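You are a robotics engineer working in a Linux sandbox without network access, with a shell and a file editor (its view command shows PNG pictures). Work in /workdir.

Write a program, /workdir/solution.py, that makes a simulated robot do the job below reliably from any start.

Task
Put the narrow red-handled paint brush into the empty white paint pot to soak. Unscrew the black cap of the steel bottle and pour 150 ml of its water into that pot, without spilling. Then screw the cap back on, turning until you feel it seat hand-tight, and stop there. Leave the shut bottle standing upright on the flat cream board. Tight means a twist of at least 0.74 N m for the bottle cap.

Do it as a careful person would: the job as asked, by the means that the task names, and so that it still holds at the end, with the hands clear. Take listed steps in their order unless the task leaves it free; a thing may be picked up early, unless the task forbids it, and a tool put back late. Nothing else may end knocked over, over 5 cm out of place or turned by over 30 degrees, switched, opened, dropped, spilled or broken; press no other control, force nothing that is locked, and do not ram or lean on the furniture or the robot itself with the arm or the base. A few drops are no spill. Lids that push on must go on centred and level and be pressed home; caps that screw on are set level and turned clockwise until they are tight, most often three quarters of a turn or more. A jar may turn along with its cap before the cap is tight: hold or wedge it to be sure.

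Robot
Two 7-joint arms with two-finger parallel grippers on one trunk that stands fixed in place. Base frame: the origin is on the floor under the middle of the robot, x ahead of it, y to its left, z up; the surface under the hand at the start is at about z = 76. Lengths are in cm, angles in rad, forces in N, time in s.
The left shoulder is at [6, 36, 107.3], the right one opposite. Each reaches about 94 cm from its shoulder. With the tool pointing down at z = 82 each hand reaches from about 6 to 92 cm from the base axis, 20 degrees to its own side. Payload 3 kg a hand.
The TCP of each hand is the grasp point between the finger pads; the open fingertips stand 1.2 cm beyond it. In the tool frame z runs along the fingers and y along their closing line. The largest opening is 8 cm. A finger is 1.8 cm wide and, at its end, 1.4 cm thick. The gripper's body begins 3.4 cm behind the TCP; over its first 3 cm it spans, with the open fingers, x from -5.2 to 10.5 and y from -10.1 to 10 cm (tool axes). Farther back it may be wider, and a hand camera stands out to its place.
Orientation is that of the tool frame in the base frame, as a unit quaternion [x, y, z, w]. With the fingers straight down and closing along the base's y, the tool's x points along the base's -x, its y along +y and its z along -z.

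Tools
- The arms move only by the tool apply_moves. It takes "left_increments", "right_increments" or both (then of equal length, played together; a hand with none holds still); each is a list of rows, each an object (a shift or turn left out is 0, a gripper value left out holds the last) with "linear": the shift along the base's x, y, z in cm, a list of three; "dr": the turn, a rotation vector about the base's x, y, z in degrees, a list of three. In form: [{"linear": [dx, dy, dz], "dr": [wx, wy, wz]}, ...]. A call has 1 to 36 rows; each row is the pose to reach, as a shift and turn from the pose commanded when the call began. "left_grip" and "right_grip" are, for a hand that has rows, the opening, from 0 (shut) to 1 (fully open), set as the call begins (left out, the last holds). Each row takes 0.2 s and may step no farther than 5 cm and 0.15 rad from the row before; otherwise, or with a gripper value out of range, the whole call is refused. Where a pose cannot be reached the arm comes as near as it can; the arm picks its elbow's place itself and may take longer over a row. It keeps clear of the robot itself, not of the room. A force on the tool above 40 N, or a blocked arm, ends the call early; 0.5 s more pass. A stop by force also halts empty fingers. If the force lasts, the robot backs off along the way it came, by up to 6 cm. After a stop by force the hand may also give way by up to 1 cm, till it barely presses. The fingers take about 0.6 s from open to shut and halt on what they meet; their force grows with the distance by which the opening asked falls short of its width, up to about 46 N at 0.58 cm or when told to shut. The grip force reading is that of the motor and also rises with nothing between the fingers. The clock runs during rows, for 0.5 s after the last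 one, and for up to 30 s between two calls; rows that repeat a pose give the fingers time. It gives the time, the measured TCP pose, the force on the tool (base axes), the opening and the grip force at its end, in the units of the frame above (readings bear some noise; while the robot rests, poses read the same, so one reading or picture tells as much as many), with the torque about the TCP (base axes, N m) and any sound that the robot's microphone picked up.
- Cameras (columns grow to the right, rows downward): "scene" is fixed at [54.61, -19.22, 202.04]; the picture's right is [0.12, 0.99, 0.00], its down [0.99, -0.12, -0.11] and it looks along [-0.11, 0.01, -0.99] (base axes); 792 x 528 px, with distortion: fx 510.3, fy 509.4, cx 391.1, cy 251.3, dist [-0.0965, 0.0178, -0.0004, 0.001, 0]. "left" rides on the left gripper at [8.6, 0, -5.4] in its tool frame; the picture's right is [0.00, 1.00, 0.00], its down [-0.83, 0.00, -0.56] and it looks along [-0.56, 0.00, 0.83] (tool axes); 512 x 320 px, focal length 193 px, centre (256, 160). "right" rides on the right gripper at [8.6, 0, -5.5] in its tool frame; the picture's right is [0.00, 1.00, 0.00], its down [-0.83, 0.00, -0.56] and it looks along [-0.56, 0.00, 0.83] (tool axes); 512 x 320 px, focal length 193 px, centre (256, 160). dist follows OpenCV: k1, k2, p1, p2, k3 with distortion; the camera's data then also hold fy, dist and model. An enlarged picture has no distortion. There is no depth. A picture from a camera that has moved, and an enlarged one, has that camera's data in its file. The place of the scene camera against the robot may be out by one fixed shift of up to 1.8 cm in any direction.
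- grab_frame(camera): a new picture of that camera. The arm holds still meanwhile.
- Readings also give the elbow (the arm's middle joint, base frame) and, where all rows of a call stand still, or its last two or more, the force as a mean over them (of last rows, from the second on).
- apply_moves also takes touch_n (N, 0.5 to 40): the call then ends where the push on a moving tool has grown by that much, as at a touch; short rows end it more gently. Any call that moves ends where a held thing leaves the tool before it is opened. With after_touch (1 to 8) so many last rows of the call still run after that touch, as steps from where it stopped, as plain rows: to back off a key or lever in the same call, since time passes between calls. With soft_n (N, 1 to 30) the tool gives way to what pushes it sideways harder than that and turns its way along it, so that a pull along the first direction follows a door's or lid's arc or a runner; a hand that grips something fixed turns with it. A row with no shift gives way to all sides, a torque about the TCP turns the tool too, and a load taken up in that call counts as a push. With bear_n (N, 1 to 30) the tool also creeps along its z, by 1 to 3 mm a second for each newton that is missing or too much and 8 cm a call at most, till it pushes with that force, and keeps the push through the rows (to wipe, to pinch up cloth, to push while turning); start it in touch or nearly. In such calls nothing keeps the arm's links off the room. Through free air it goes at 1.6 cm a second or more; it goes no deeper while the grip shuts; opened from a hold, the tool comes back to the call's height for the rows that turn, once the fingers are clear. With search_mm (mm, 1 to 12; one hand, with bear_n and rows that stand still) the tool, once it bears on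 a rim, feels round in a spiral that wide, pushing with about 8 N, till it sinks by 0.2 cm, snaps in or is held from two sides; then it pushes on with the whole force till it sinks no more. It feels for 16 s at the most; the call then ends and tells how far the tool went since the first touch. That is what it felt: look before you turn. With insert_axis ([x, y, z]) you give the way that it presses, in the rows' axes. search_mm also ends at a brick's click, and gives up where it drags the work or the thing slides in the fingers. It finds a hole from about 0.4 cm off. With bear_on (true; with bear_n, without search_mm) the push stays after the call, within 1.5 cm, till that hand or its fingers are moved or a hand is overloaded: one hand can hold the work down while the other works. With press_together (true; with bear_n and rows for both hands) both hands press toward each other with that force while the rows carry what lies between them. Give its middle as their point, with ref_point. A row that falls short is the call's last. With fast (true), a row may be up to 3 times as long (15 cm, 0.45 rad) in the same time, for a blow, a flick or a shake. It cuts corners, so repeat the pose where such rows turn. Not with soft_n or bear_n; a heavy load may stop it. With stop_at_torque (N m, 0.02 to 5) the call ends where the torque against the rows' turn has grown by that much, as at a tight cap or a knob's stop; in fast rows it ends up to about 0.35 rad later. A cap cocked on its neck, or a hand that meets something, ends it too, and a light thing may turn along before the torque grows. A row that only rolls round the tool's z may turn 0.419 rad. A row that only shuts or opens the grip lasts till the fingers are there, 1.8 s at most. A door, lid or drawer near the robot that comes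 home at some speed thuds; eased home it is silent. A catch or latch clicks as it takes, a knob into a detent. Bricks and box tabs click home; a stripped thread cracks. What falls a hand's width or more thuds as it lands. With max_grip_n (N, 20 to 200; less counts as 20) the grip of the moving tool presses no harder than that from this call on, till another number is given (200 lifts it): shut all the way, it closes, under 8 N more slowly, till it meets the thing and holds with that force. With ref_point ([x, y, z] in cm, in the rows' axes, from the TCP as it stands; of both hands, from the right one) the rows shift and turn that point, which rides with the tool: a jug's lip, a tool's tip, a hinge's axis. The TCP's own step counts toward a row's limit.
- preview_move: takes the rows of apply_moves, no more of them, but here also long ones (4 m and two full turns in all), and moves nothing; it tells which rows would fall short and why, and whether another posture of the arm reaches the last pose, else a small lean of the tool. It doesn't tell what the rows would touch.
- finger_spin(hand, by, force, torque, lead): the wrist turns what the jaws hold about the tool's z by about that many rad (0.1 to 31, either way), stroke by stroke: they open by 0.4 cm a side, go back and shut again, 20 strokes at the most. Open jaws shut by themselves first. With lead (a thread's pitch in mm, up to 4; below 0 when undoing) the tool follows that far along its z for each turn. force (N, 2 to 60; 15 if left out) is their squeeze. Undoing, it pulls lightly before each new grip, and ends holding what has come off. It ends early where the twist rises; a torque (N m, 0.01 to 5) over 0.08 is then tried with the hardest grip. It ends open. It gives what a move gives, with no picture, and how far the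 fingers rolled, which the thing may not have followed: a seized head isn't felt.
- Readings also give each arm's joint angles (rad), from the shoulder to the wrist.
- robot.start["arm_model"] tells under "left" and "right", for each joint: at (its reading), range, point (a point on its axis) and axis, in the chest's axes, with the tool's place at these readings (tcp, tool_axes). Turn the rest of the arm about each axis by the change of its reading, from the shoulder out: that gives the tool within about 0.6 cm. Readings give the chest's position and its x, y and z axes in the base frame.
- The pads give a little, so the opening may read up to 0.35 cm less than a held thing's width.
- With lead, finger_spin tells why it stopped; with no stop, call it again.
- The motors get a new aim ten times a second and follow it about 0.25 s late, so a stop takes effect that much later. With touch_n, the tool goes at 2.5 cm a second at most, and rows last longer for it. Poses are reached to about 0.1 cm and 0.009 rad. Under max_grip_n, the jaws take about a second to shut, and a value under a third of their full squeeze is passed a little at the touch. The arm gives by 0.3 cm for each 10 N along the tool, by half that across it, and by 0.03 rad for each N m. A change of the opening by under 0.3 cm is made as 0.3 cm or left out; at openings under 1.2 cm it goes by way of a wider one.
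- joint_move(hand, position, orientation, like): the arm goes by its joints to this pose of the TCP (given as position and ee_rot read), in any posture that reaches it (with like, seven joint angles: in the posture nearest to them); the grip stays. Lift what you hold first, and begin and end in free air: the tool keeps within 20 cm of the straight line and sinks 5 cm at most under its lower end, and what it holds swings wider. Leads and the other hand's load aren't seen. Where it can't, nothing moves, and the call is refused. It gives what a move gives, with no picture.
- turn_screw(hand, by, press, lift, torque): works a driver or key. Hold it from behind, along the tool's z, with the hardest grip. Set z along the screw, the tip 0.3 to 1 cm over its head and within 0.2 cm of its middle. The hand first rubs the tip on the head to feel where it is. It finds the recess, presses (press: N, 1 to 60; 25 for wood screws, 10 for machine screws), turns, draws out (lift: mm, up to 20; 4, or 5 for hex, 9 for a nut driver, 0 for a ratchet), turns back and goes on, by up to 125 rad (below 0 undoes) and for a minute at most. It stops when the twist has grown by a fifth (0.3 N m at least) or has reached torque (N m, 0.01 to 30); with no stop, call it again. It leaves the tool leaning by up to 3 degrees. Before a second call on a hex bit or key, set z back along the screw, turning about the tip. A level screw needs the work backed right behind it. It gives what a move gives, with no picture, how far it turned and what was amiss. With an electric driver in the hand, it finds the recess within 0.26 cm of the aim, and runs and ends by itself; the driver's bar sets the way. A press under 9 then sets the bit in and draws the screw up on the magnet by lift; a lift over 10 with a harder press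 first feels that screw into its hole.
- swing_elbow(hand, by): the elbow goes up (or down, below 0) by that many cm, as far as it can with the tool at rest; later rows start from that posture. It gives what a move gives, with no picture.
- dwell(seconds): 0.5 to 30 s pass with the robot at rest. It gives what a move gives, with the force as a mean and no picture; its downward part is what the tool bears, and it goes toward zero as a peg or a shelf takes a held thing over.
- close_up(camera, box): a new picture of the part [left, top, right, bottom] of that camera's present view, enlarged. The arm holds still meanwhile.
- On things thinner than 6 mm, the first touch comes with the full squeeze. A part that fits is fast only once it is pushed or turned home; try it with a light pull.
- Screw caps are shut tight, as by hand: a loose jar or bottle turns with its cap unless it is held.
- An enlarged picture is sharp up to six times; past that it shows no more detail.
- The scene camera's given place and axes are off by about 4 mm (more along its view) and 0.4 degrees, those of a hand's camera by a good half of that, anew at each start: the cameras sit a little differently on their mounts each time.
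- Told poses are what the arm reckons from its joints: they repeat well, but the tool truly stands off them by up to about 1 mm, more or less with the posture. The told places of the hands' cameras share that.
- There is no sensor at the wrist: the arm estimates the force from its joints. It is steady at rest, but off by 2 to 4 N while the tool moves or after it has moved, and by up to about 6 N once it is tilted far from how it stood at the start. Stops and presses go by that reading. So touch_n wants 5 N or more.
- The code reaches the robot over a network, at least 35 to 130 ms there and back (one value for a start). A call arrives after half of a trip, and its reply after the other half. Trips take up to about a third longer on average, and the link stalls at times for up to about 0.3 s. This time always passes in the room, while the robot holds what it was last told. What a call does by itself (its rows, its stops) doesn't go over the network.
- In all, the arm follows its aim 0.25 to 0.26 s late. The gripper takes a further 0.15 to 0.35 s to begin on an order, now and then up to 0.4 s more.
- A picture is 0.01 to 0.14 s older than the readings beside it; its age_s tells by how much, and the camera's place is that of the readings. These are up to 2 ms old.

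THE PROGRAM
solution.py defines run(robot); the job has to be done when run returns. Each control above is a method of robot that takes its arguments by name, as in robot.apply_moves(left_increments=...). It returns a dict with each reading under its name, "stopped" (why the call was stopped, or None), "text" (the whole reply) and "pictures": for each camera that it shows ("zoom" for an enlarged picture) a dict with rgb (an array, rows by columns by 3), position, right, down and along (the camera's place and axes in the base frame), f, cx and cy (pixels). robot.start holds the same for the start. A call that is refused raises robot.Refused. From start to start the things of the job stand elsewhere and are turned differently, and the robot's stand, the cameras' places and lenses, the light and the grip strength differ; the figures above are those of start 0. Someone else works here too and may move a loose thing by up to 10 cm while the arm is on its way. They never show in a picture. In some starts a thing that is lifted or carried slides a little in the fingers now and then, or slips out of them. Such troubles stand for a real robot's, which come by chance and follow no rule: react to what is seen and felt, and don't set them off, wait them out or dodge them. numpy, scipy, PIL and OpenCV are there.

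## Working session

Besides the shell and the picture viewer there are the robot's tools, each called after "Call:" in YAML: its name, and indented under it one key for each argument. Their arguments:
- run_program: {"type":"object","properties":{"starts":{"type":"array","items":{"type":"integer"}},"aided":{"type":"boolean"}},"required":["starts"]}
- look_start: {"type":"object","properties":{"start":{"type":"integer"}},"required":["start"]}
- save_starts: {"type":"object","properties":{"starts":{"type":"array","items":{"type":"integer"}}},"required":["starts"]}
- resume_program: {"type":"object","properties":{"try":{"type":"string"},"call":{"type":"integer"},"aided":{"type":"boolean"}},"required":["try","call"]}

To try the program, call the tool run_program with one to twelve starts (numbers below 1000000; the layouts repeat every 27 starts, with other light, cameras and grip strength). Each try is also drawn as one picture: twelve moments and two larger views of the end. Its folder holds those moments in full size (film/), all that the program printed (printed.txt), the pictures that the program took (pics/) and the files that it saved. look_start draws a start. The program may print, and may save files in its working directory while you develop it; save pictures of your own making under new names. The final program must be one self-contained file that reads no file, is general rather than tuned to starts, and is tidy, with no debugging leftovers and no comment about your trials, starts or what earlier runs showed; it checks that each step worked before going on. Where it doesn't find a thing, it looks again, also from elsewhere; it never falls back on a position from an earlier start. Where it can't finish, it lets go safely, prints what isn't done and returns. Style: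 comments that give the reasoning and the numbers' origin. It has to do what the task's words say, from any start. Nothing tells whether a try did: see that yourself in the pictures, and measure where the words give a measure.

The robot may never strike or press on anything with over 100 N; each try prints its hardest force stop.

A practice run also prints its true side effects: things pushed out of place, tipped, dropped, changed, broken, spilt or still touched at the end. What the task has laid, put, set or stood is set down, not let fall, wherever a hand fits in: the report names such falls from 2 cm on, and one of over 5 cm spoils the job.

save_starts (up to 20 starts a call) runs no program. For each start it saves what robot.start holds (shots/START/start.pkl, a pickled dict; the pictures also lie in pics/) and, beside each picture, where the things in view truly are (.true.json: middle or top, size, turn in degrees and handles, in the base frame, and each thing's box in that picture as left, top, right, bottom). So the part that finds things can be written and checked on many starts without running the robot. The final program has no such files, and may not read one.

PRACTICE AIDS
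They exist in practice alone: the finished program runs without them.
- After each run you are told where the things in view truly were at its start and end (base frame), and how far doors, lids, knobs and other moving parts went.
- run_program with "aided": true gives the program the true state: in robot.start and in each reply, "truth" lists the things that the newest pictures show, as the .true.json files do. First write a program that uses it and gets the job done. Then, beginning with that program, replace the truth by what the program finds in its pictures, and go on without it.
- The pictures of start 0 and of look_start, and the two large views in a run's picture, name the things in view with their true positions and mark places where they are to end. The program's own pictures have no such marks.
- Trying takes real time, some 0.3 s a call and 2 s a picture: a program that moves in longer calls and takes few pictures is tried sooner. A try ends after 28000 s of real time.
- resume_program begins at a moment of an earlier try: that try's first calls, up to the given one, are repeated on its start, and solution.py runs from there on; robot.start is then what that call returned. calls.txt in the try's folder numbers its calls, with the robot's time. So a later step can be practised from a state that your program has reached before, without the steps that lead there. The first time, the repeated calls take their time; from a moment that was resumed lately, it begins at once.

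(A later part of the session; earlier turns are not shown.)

View /workdir/dev/sheet0.png

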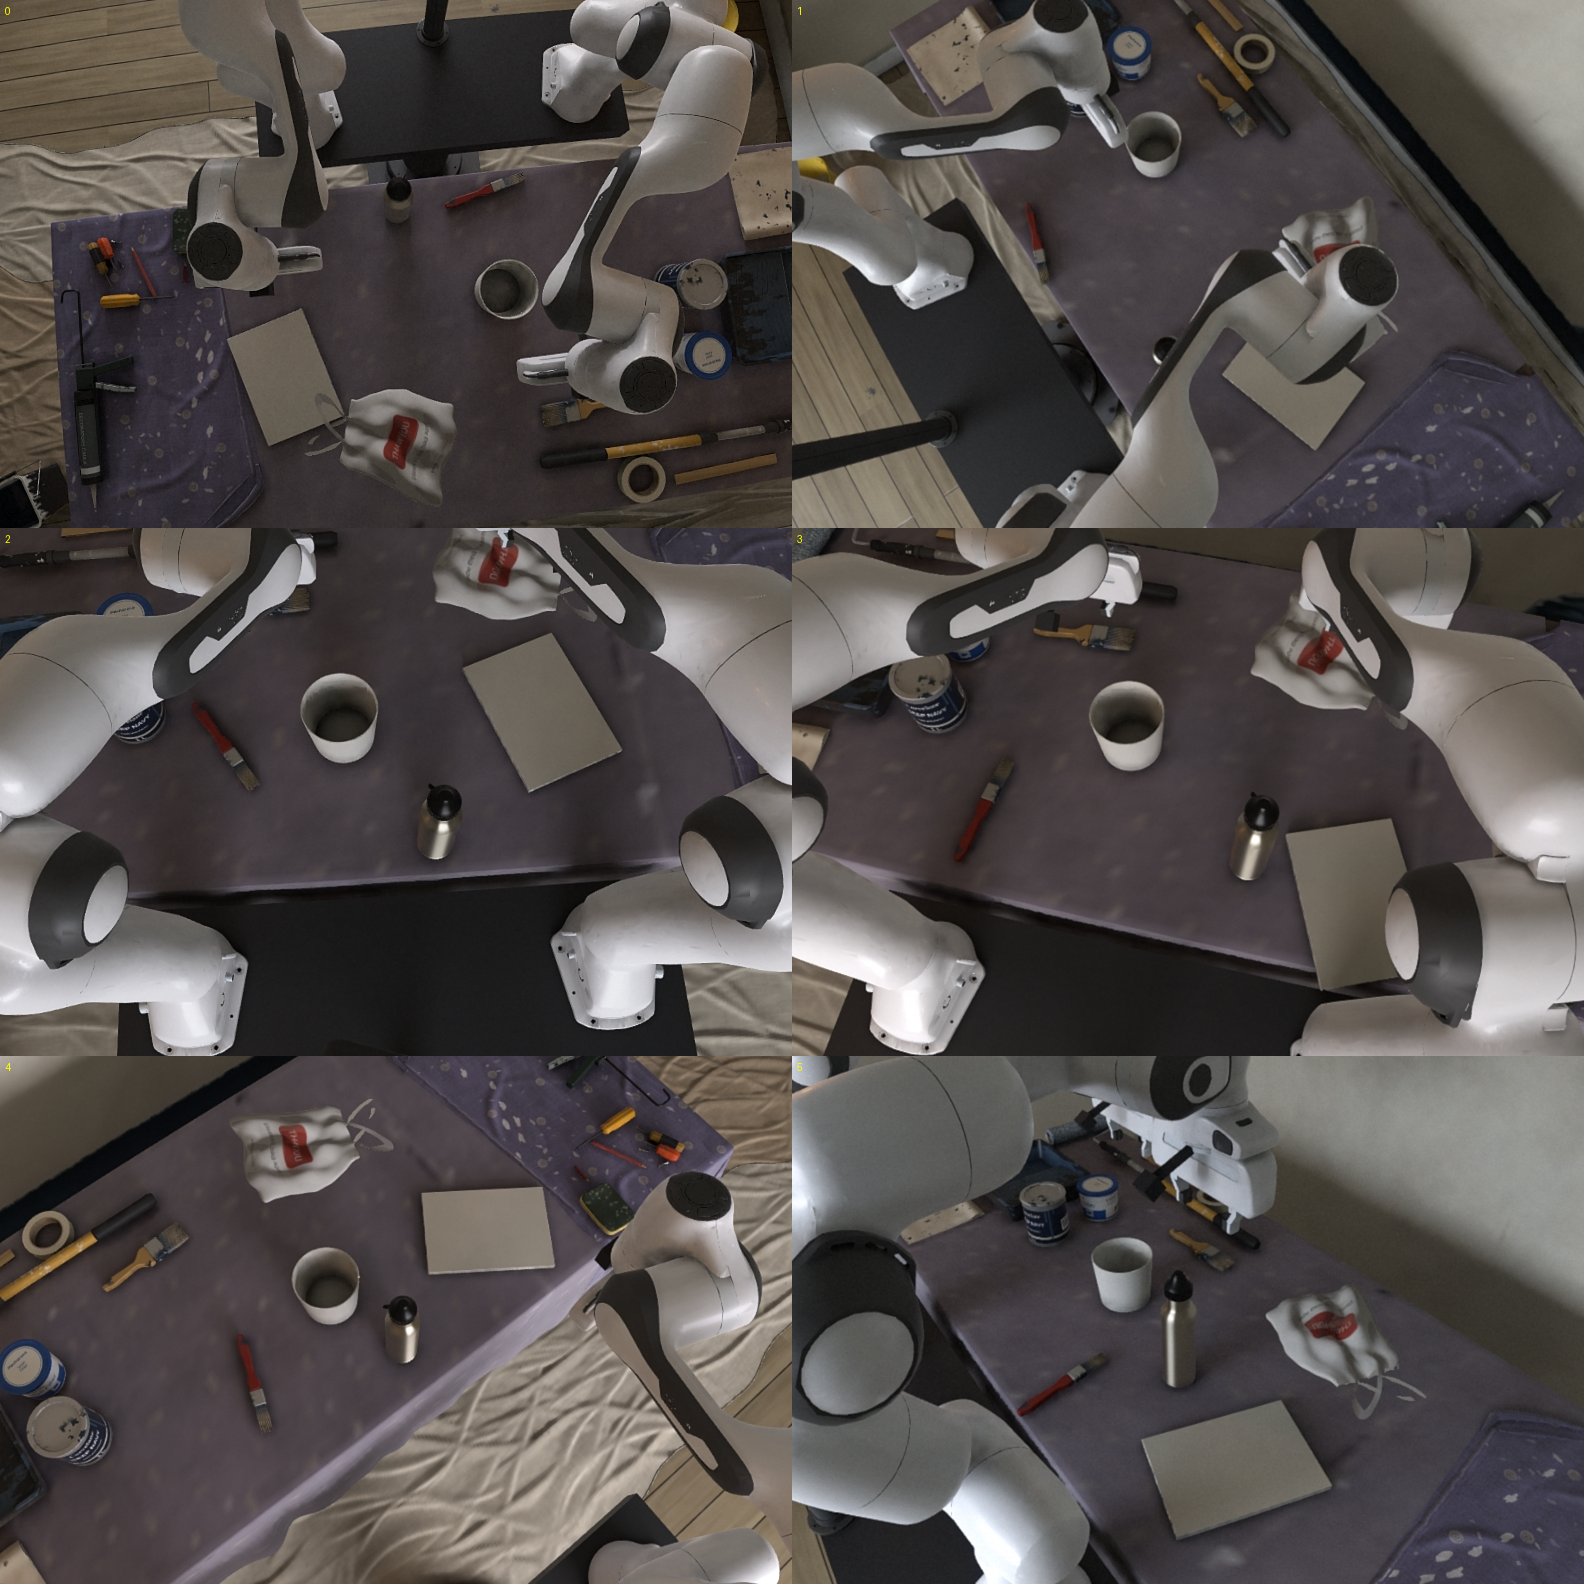

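View /workdir/dev/sheet1.png

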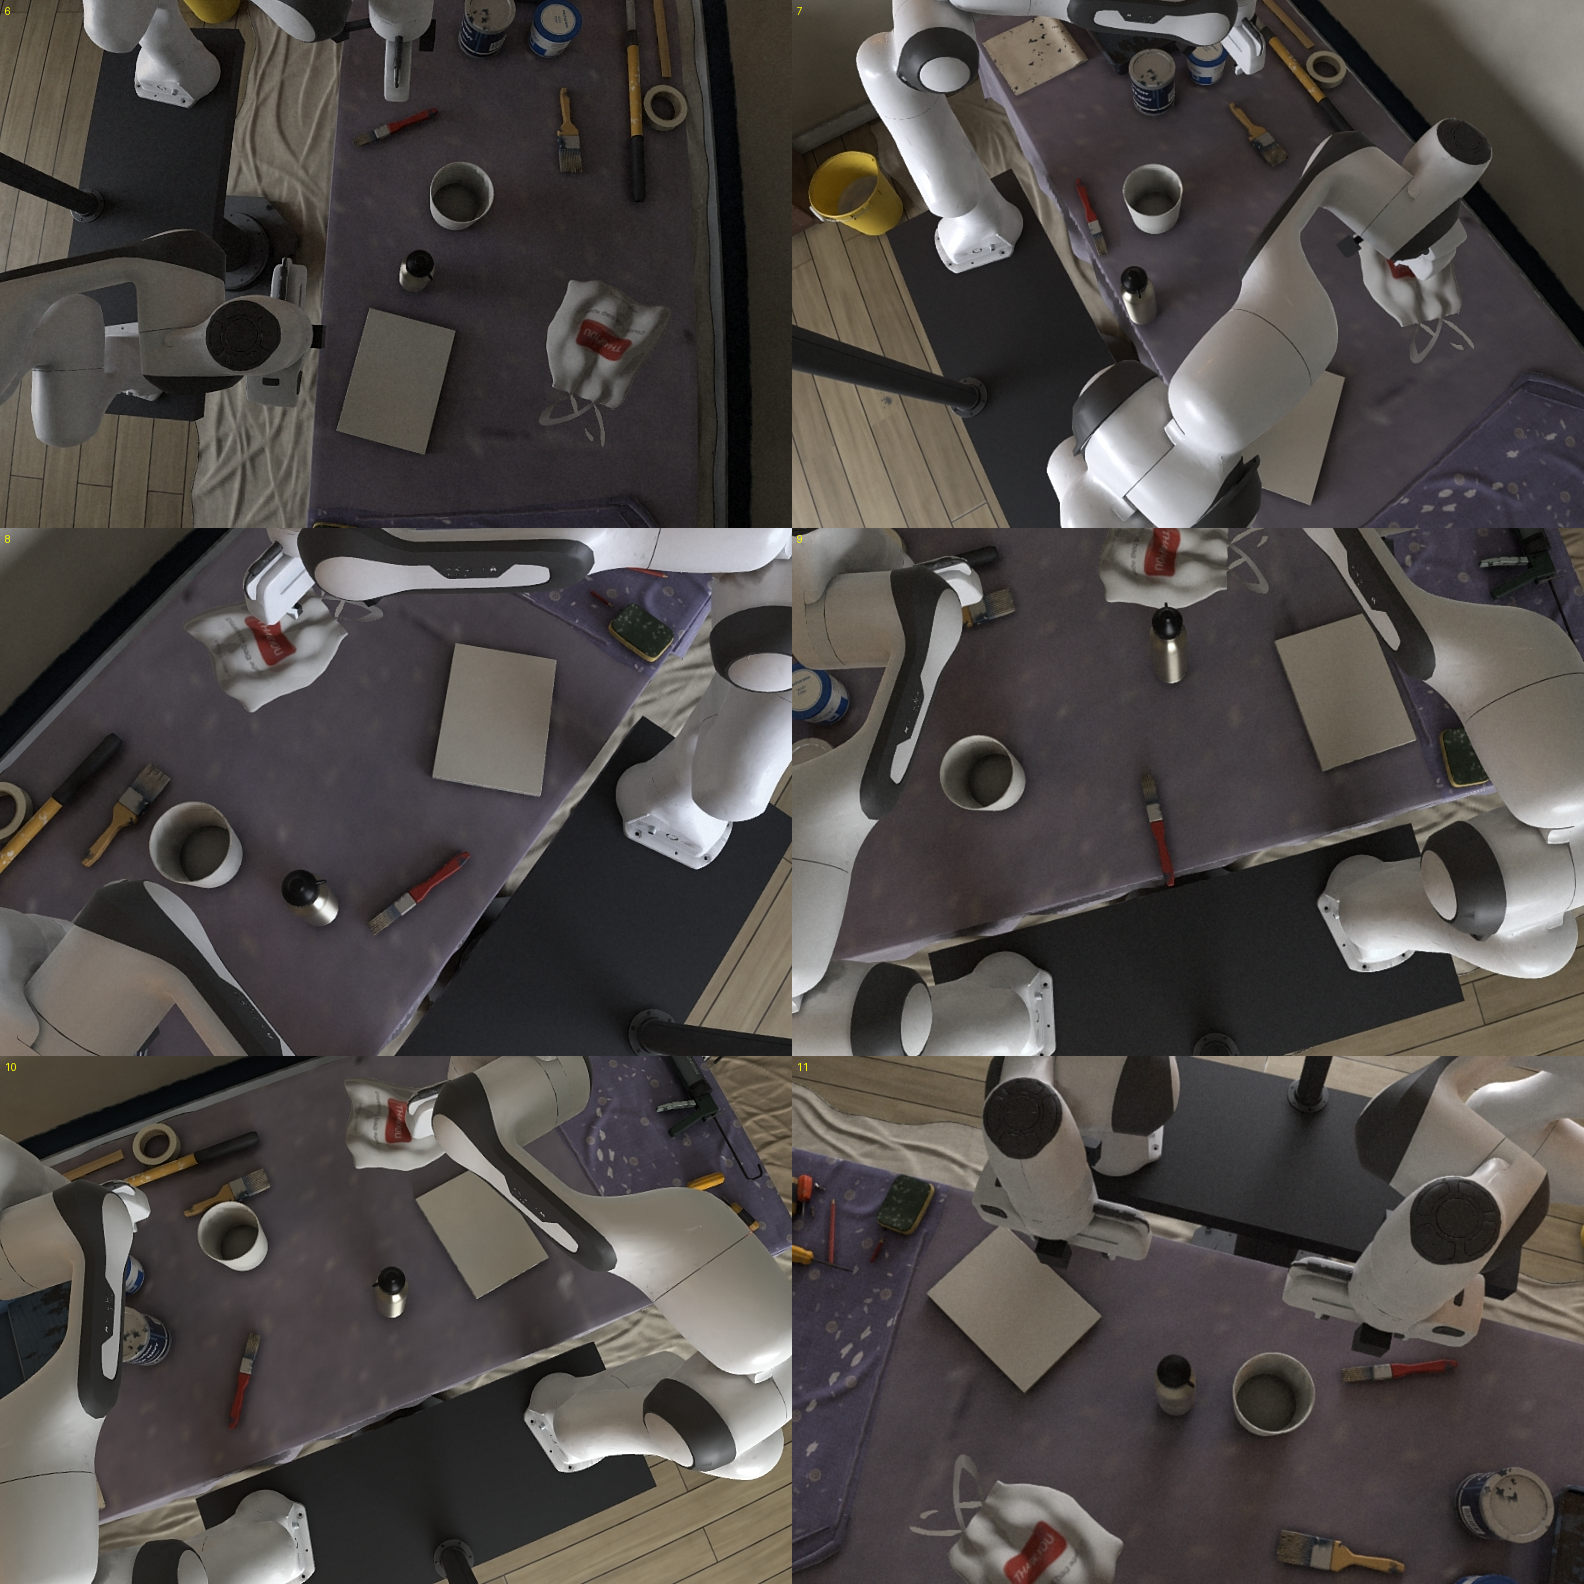

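View /workdir/dev/sheet2.png

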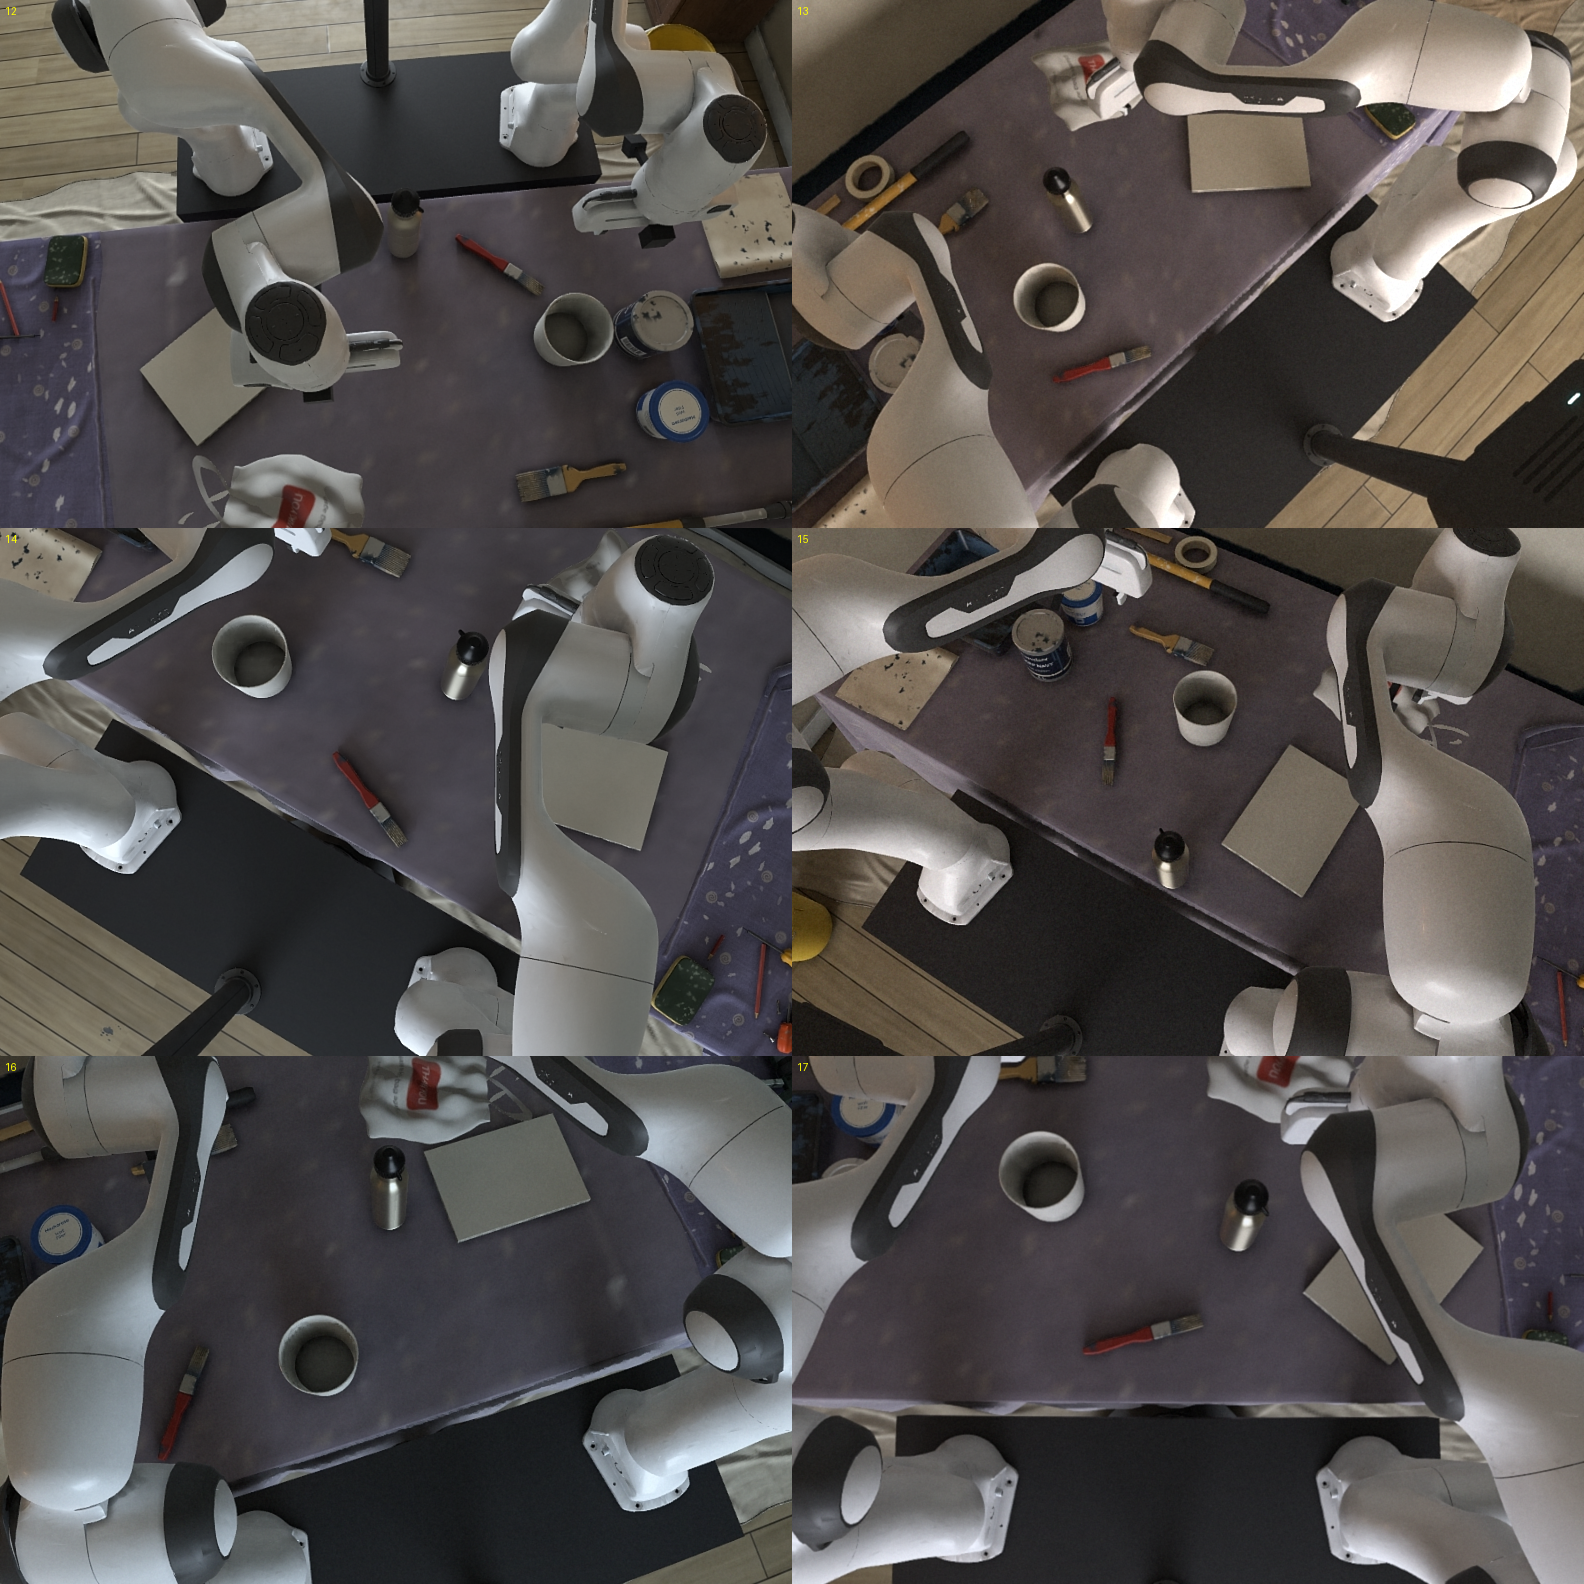

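View /workdir/dev/sheet3.png

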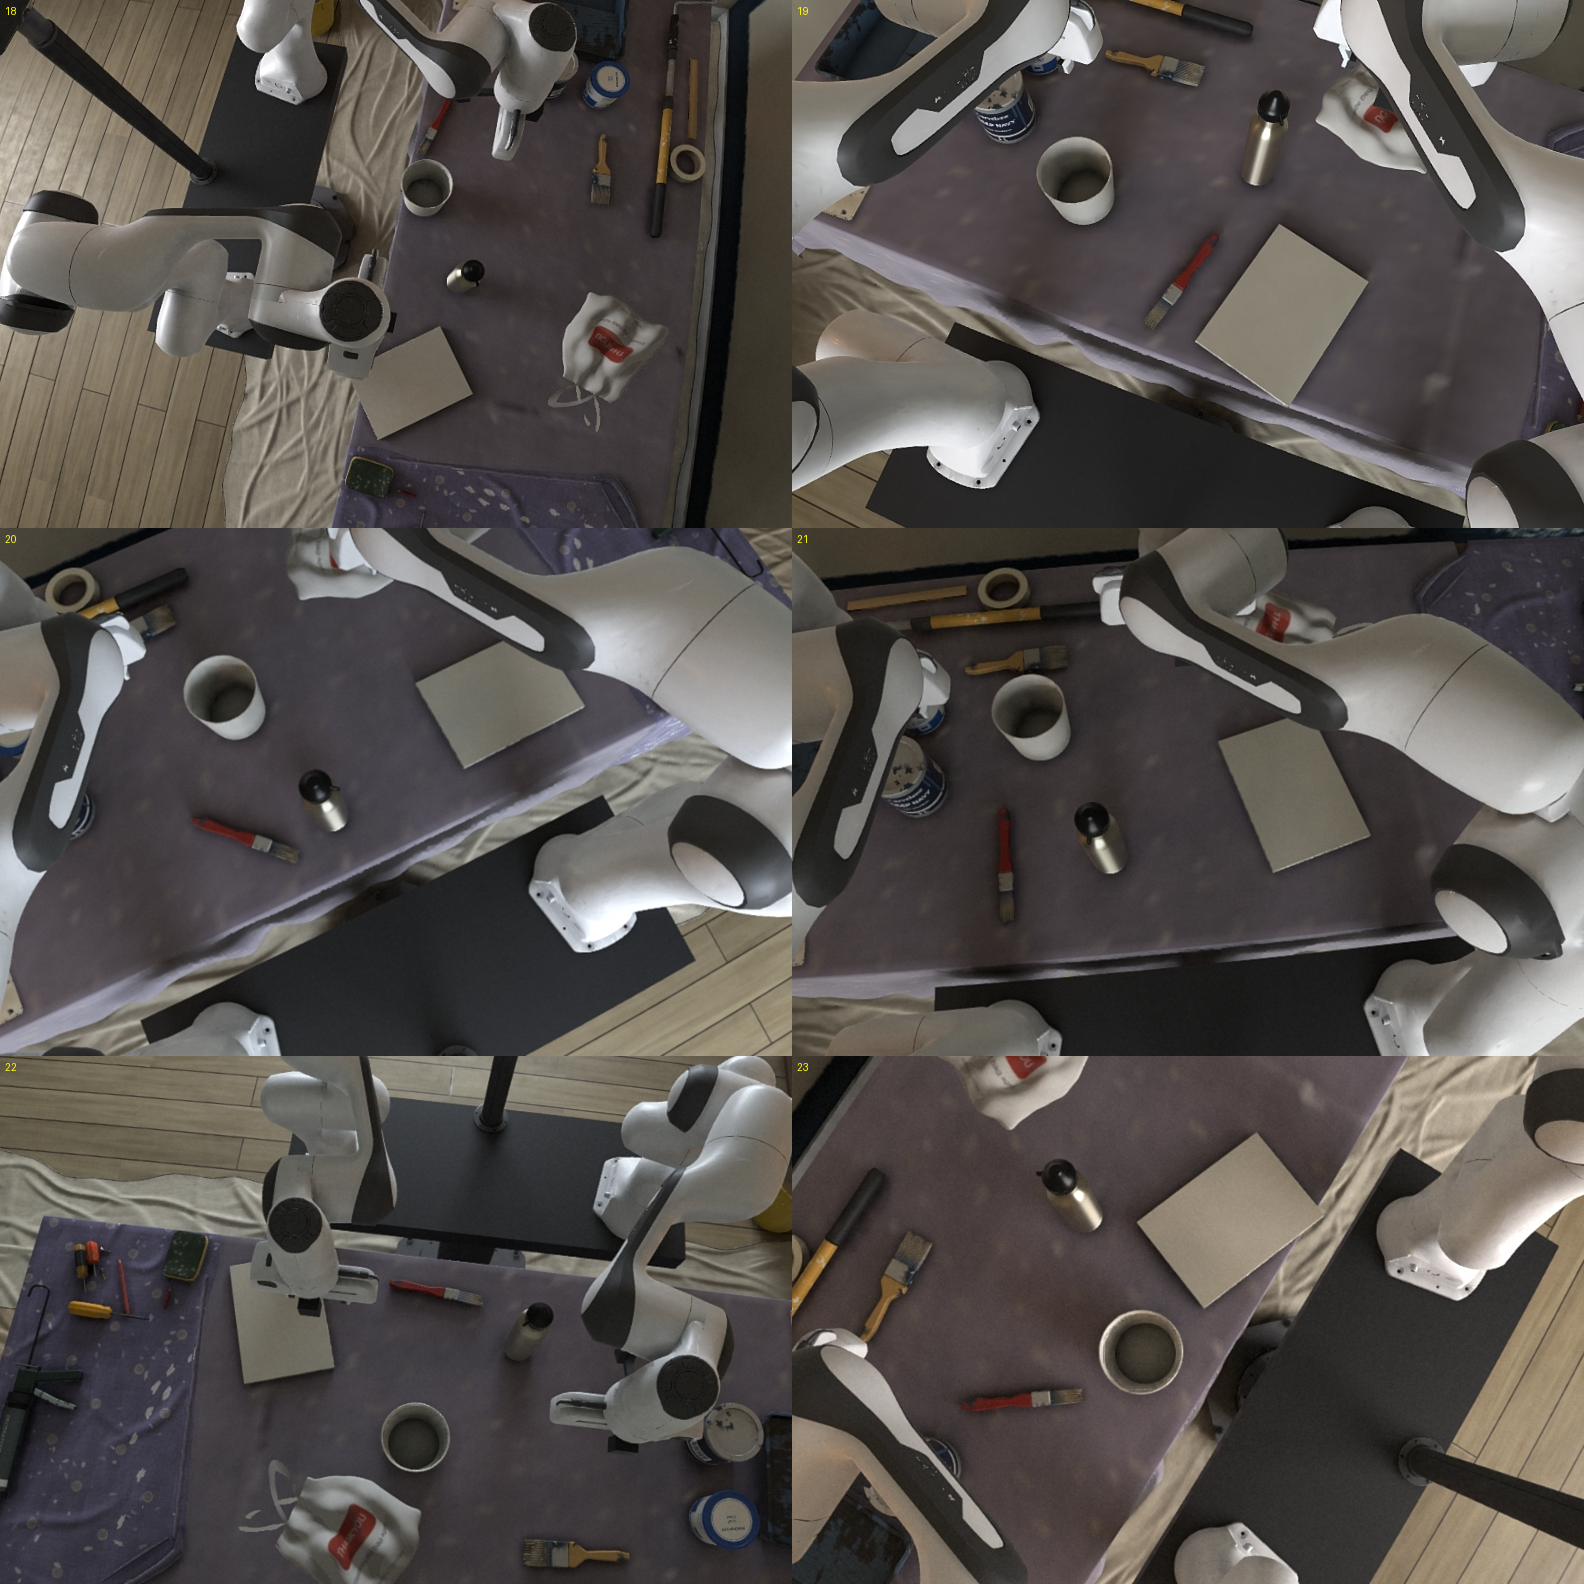

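```bash
cd /workdir; cat > solution.py <<'E'
import numpy as np, pickle
from scipy.spatial.transform import Rotation as Rot
def show(r):
    print({k:v for k,v in r.items() if k not in('pictures','arm_model')})
def run(robot):
    s=robot.start
    print(s.get('truth'))
    T={t['name']:t for t in s['truth']} if isinstance(s['truth'],list) else s['truth']
    print(dir(robot))
    b=np.array([49.5,-14.0,87.9])
    def look(p,tgt):
        z=np.array(tgt,float)-p; z/=np.linalg.norm(z)
        y=np.cross([0,0,1.],z); y/=np.linalg.norm(y)
        x=np.cross(y,z)
        return np.c_[x,y,z]
    r=robot.close_up(camera='scene',box=[340,200,440,340]); show(r)
    # side view
    R=look(np.array([40,-35,100.]),[49.5,-14,100])
    R=R@Rot.from_rotvec([0,0,np.pi]).as_matrix()
    for R_ in (R,):
        try:
            r=robot.joint_move(hand='right',position=[43,-28,98],orientation=list(Rot.from_matrix(R_).as_quat())); show(r)
        except robot.Refused as e: print('refused',e)
    r=robot.grab_frame(camera='right'); show(r)
    r=robot.close_up(camera='right',box=[176,40,336,200]); show(r)
    r=robot.grab_frame(camera='scene'); show(r)
    r=robot.dwell(seconds=1); show(r)
    r=robot.apply_moves(left_increments=[{'linear':[0,0,-1]}]); show(r); print(r['pictures'].keys())
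E
```

```text
(no output)
```

Call:
run_program:
  starts: [5]
  aided: true

```text
start 5: the program ran to its end; ended at 6 s after 7 calls; force stops 0; side effects: none; picture: runs/003_start5/film.png
truly, at the start (base frame, cm): narrow paint brush middle [29.8, -1.5, 76.7], turned 7.0 degrees; paint pot middle [55.5, 13.8, 82.0], turned -60.0 degrees; steel bottle middle [49.5, -14.0, 87.9], turned 73.0 degrees; sample board middle [43.8, -36.6, 76.6], turned -110.0 degrees; bottle cap middle [49.7, -13.4, 100.5], turned 73.0 degrees
truly, at the end (base frame, cm): narrow paint brush middle [29.8, -1.5, 76.7], turned 7.0 degrees; paint pot middle [55.5, 13.8, 82.0], turned -60.0 degrees; steel bottle middle [49.5, -14.0, 87.9], turned 73.0 degrees; sample board middle [43.8, -36.6, 76.6], turned -110.0 degrees; bottle cap middle [49.7, -13.4, 100.5], turned 73.0 degrees
_top_z': [76.0, 77.2]}, {'name': 'bottle cap', 'centre': [49.7, -13.4, 100.5], 'size': [6.4, 5.1, 4.6], 'yaw': 73.0, 'tilt': 0, 'foot_top_z': [98.2, 102.8]}]}
{'stopped': None, 'text': "time: 5.6\nleft_position: [57.42, 10.47, 114.96]\nleft_ee_rot: [0.0, 1.0, 0.0, 0.0]\nleft_ft_force: [0.6, -0.7, 1.5]\nleft_moment: [0.15, 0.19, 0.02]\nleft_grip_width: 8.0\nleft_grip_force: 0.1\nleft_joint angles: [0.379, 0.038, 0.084, 1.819, -0.003, 1.285, 0.463]\nleft_elbow: [14.51, 31.91, 138.61]\nright_position: [43.0, -28.03, 97.97]\nright_ee_rot: [0.595, 0.383, 0.594, -0.384]\nright_ft_force: [-0.2, 0.9, 0.6]\nright_moment: [0.02, 0.22, -0.23]\nright_grip_width: 8.0\nright_grip_force: 0.0\nright_joint angles: [-0.14, -0.063, -0.22, 2.845, 1.627, 1.534, 0.358]\nright_elbow: [11.79, -38.6, 139.3]\nleft joints allow a turn about the tool's z of: [4.014, -1.571]\nchest position: [-0.01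, 0.01, 107.3]\nchest axes: [[1.0, 0.0, 0.0001], [0.0, 1.0, 0.0], [-0.0001, 0.0, 1.0]]", 'time': 5.6, 'left_position': [57.42, 10.47, 114.96], 'left_ee_rot': [0.0, 1.0, 0.0, 0.0], 'left_ft_force': [0.6, -0.7, 1.5], 'left_moment': [0.15, 0.19, 0.02], 'left_grip_width': 8.0, 'left_grip_force': 0.1, 'left_joint angles': [0.379, 0.038, 0.084, 1.819, -0.003, 1.285, 0.463], 'left_elbow': [14.51, 31.91, 138.61], 'right_position': [43.0, -28.03, 97.97], 'right_ee_rot': [0.595, 0.383, 0.594, -0.384], 'right_ft_force': [-0.2, 0.9, 0.6], 'right_moment': [0.02, 0.22, -0.23], 'right_grip_width': 8.0, 'right_grip_force': 0.0, 'right_joint angles': [-0.14, -0.063, -0.22, 2.845, 1.627, 1.534, 0.358], 'right_elbow': [11.79, -38.6, 139.3], "left joints allow a turn about the tool's z of": [4.014, -1.571], 'chest position': [-0.01, 0.01, 107.3], 'chest axes': [[1.0, 0.0, 0.0001], [0.0, 1.0, 0.0], [-0.0001, 0.0, 1.0]], 'truth': [{'name': 'narrow paint brush', 'centre': [29.8, -1.5, 76.7], 'size': [21.7, 2.6, 1.5], 'yaw': 7.0, 'tilt': 0, 'foot_top_z': [76.0, 77.5]}, {'name': 'paint pot', 'centre': [55.5, 13.8, 82.0], 'size': [13.6, 13.3, 12.0], 'yaw': -60.0, 'tilt': 0, 'foot_top_z': [76.0, 88.0]}, {'name': 'steel bottle', 'centre': [49.5, -14.0, 87.9], 'size': [6.6, 6.6, 23.8], 'yaw': 73.0, 'tilt': 0, 'foot_top_z': [76.0, 99.8]}, {'name': 'sample board', 'centre': [43.8, -36.6, 76.6], 'size': [20.0, 28.0, 1.2], 'yaw': -110.0, 'tilt': 0, 'foot_top_z': [76.0, 77.2]}, {'name': 'bottle cap', 'centre': [49.7, -13.4, 100.5], 'size': [6.4, 5.1, 4.6], 'yaw': 73.0, 'tilt': 0, 'foot_top_z': [98.2, 102.8]}]}
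dict_keys([])
```

```bash
cd /workdir; ls -R runs/003_start5; cat runs/003_start5/calls.txt; cut -c1-600 runs/003_start5/printed.txt | head -20; cat runs/003_start5/pics/*zoom*.json
```

```text
runs/003_start5:
calls.txt
film
film.png
pics
printed.txt
solution.py

runs/003_start5/film:
00_0s.png
01_0s.png
02_0s.png
03_3s.png
04_3s.png
05_3s.png
06_3s.png
07_3s.png
08_3s.png
09_6s.png
10_6s.png
11_6s.png

runs/003_start5/pics:
000_left.json
000_left.png
000_right.json
000_right.png
000_scene.json
000_scene.png
001_zoom.json
001_zoom.png
003_right.json
003_right.png
004_zoom.json
004_zoom.png
005_scene.json
005_scene.png
1 0.1 s close_up
2 3.0 s joint_move
3 3.1 s grab_frame
4 3.2 s close_up
5 3.3 s grab_frame
6 4.9 s dwell
7 5.6 s apply_moves
[{'name': 'narrow paint brush', 'centre': [29.8, -1.5, 76.7], 'size': [21.7, 2.6, 1.5], 'yaw': 7.0, 'tilt': 0, 'foot_top_z': [76.0, 77.5]}, {'name': 'paint pot', 'centre': [55.5, 13.8, 82.0], 'size': [13.6, 13.3, 12.0], 'yaw': -60.0, 'tilt': 0, 'foot_top_z': [76.0, 88.0]}, {'name': 'steel bottle', 'centre': [49.5, -14.0, 87.9], 'size': [6.6, 6.6, 23.8], 'yaw': 73.0, 'tilt': 0, 'foot_top_z': [76.0, 99.8]}, {'name': 'sample board', 'centre': [43.8, -36.6, 76.6], 'size': [20.0, 28.0, 1.2], 'yaw': -110.0, 'tilt': 0, 'foot_top_z': [76.0, 77.2]}, {'name': 'bottle cap', 'centre': [49.7, -13.4, 100.5]
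['Refused', '__class__', '__delattr__', '__dict__', '__dir__', '__doc__', '__eq__', '__firstlineno__', '__format__', '__ge__', '__getattr__', '__getattribute__', '__getstate__', '__gt__', '__hash__', '__init__', '__init_subclass__', '__le__', '__lt__', '__module__', '__ne__', '__new__', '__reduce__', '__reduce_ex__', '__repr__', '__setattr__', '__sizeof__', '__static_attributes__', '__str__', '__subclasshook__', '__weakref__', '_answer', '_n', 'start']
{'stopped': None, 'text': '3.72 times; it has an f, cx and cy of its own', '3.72 times; it has an f, cx and cy of its own': '', 'truth': [{'name': 'narrow paint brush', 'centre': [29.8, -1.5, 76.7], 'size': [21.7, 2.6, 1.5], 'yaw': 7.0, 'tilt': 0, 'foot_top_z': [76.0, 77.5]}, {'name': 'paint pot', 'centre': [55.5, 13.8, 82.0], 'size': [13.6, 13.3, 12.0], 'yaw': -60.0, 'tilt': 0, 'foot_top_z': [76.0, 88.0]}, {'name': 'steel bottle', 'centre': [49.5, -14.0, 87.9], 'size': [6.6, 6.6, 23.8], 'yaw': 73.0, 'tilt': 0, 'foot_top_z': [76.0, 99.8]}, {'name': 'sample board', 'centre': [43.8, -36.6, 76.6]
{'stopped': None, 'text': 'time: 3.0\nleft_position: [57.41, 10.48, 115.97]\nleft_ee_rot: [0.0, 1.0, 0.0, 0.0]\nleft_ft_force: [0.9, -0.2, 0.6]\nleft_moment: [0.08, 0.23, -0.07]\nleft_grip_width: 8.0\nleft_grip_force: 0.1\nleft_joint angles: [0.379, 0.037, 0.084, 1.796, -0.003, 1.311, 0.463]\nleft_elbow: [14.39, 31.91, 138.62]\nright_position: [43.02, -28.06, 97.96]\nright_ee_rot: [0.595, 0.383, 0.593, -0.384]\nright_ft_force: [-0.2, 0.9, 0.5]\nright_moment: [0.04, 0.19, -0.24]\nright_grip_width: 8.0\nright_grip_force: 0.1\nright_joint angles: [-0.14, -0.063, -0.22, 2.847, 1.627, 1.534, 0.36]\
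{'stopped': None, 'text': 'taken', 'taken': '', 'truth': [{'name': 'narrow paint brush', 'centre': [29.8, -1.5, 76.7], 'size': [21.7, 2.6, 1.5], 'yaw': 7.0, 'tilt': 0, 'foot_top_z': [76.0, 77.5]}, {'name': 'paint pot', 'centre': [55.5, 13.8, 82.0], 'size': [13.6, 13.3, 12.0], 'yaw': -60.0, 'tilt': 0, 'foot_top_z': [76.0, 88.0]}, {'name': 'steel bottle', 'centre': [49.5, -14.0, 87.9], 'size': [6.6, 6.6, 23.8], 'yaw': 73.0, 'tilt': 0, 'foot_top_z': [76.0, 99.8]}, {'name': 'sample board', 'centre': [43.8, -36.6, 76.6], 'size': [20.0, 28.0, 1.2], 'yaw': -110.0, 'tilt': 0, 'foot_top_z': [76.0, 77.2
{'stopped': None, 'text': '2.00 times; it has an f, cx and cy of its own', '2.00 times; it has an f, cx and cy of its own': '', 'truth': [{'name': 'narrow paint brush', 'centre': [29.8, -1.5, 76.7], 'size': [21.7, 2.6, 1.5], 'yaw': 7.0, 'tilt': 0, 'foot_top_z': [76.0, 77.5]}, {'name': 'paint pot', 'centre': [55.5, 13.8, 82.0], 'size': [13.6, 13.3, 12.0], 'yaw': -60.0, 'tilt': 0, 'foot_top_z': [76.0, 88.0]}, {'name': 'steel bottle', 'centre': [49.5, -14.0, 87.9], 'size': [6.6, 6.6, 23.8], 'yaw': 73.0, 'tilt': 0, 'foot_top_z': [76.0, 99.8]}, {'name': 'sample board', 'centre': [43.8, -36.6, 76.6]
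{'stopped': None, 'text': 'taken', 'taken': '', 'truth': [{'name': 'narrow paint brush', 'centre': [29.8, -1.5, 76.7], 'size': [21.7, 2.6, 1.5], 'yaw': 7.0, 'tilt': 0, 'foot_top_z': [76.0, 77.5]}, {'name': 'paint pot', 'centre': [55.5, 13.8, 82.0], 'size': [13.6, 13.3, 12.0], 'yaw': -60.0, 'tilt': 0, 'foot_top_z': [76.0, 88.0]}, {'name': 'steel bottle', 'centre': [49.5, -14.0, 87.9], 'size': [6.6, 6.6, 23.8], 'yaw': 73.0, 'tilt': 0, 'foot_top_z': [76.0, 99.8]}, {'name': 'sample board', 'centre': [43.8, -36.6, 76.6], 'size': [20.0, 28.0, 1.2], 'yaw': -110.0, 'tilt': 0, 'foot_top_z': [76.0, 77.2
{'stopped': None, 'text': 'time: 4.9\nleft_position: [57.4, 10.49, 115.95]\nleft_ee_rot: [0.0, 1.0, 0.0, 0.0]\nleft_ft_force: [1.0, -0.1, 0.6]\nleft_mean force: [0.98, -0.08, 0.64]\nleft_moment: [0.1, 0.23, -0.06]\nleft_grip_width: 8.0\nleft_grip_force: 0.0\nleft_joint angles: [0.379, 0.037, 0.084, 1.796, -0.003, 1.311, 0.463]\nleft_elbow: [14.39, 31.91, 138.62]\nright_position: [43.02, -28.03, 97.96]\nright_ee_rot: [0.594, 0.383, 0.594, -0.384]\nright_ft_force: [-0.2, 0.9, 0.9]\nright_mean force: [-0.29, 0.86, 0.78]\nright_moment: [-0.01, 0.22, -0.21]\nright_grip_width: 8.0\nright_grip_force:
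{'stopped': None, 'text': "time: 5.6\nleft_position: [57.42, 10.47, 114.96]\nleft_ee_rot: [0.0, 1.0, 0.0, 0.0]\nleft_ft_force: [0.6, -0.7, 1.5]\nleft_moment: [0.15, 0.19, 0.02]\nleft_grip_width: 8.0\nleft_grip_force: 0.1\nleft_joint angles: [0.379, 0.038, 0.084, 1.819, -0.003, 1.285, 0.463]\nleft_elbow: [14.51, 31.91, 138.61]\nright_position: [43.0, -28.03, 97.97]\nright_ee_rot: [0.595, 0.383, 0.594, -0.384]\nright_ft_force: [-0.2, 0.9, 0.6]\nright_moment: [0.02, 0.22, -0.23]\nright_grip_width: 8.0\nright_grip_force: 0.0\nright_joint angles: [-0.14, -0.063, -0.22, 2.845, 1.627, 1.534, 0.358]\n
dict_keys([])
{"position": [0.92, -74.93, 161.95], "right": [0.7758, -0.6309, 0.0], "down": [-0.4158, -0.5113, -0.7521], "along": [0.4745, 0.5835, -0.659], "f": 2128.3, "cx": 400.1, "cy": 191.7, "age_s": 0.098}{"position": [40.69, -33.08, 106.58], "right": [0.911, -0.4123, -0.0041], "down": [-0.235, -0.5111, -0.8268], "along": [0.3388, 0.7541, -0.5625], "f": 385.8, "cx": 256.0, "cy": 240.0, "age_s": 0.052}
```

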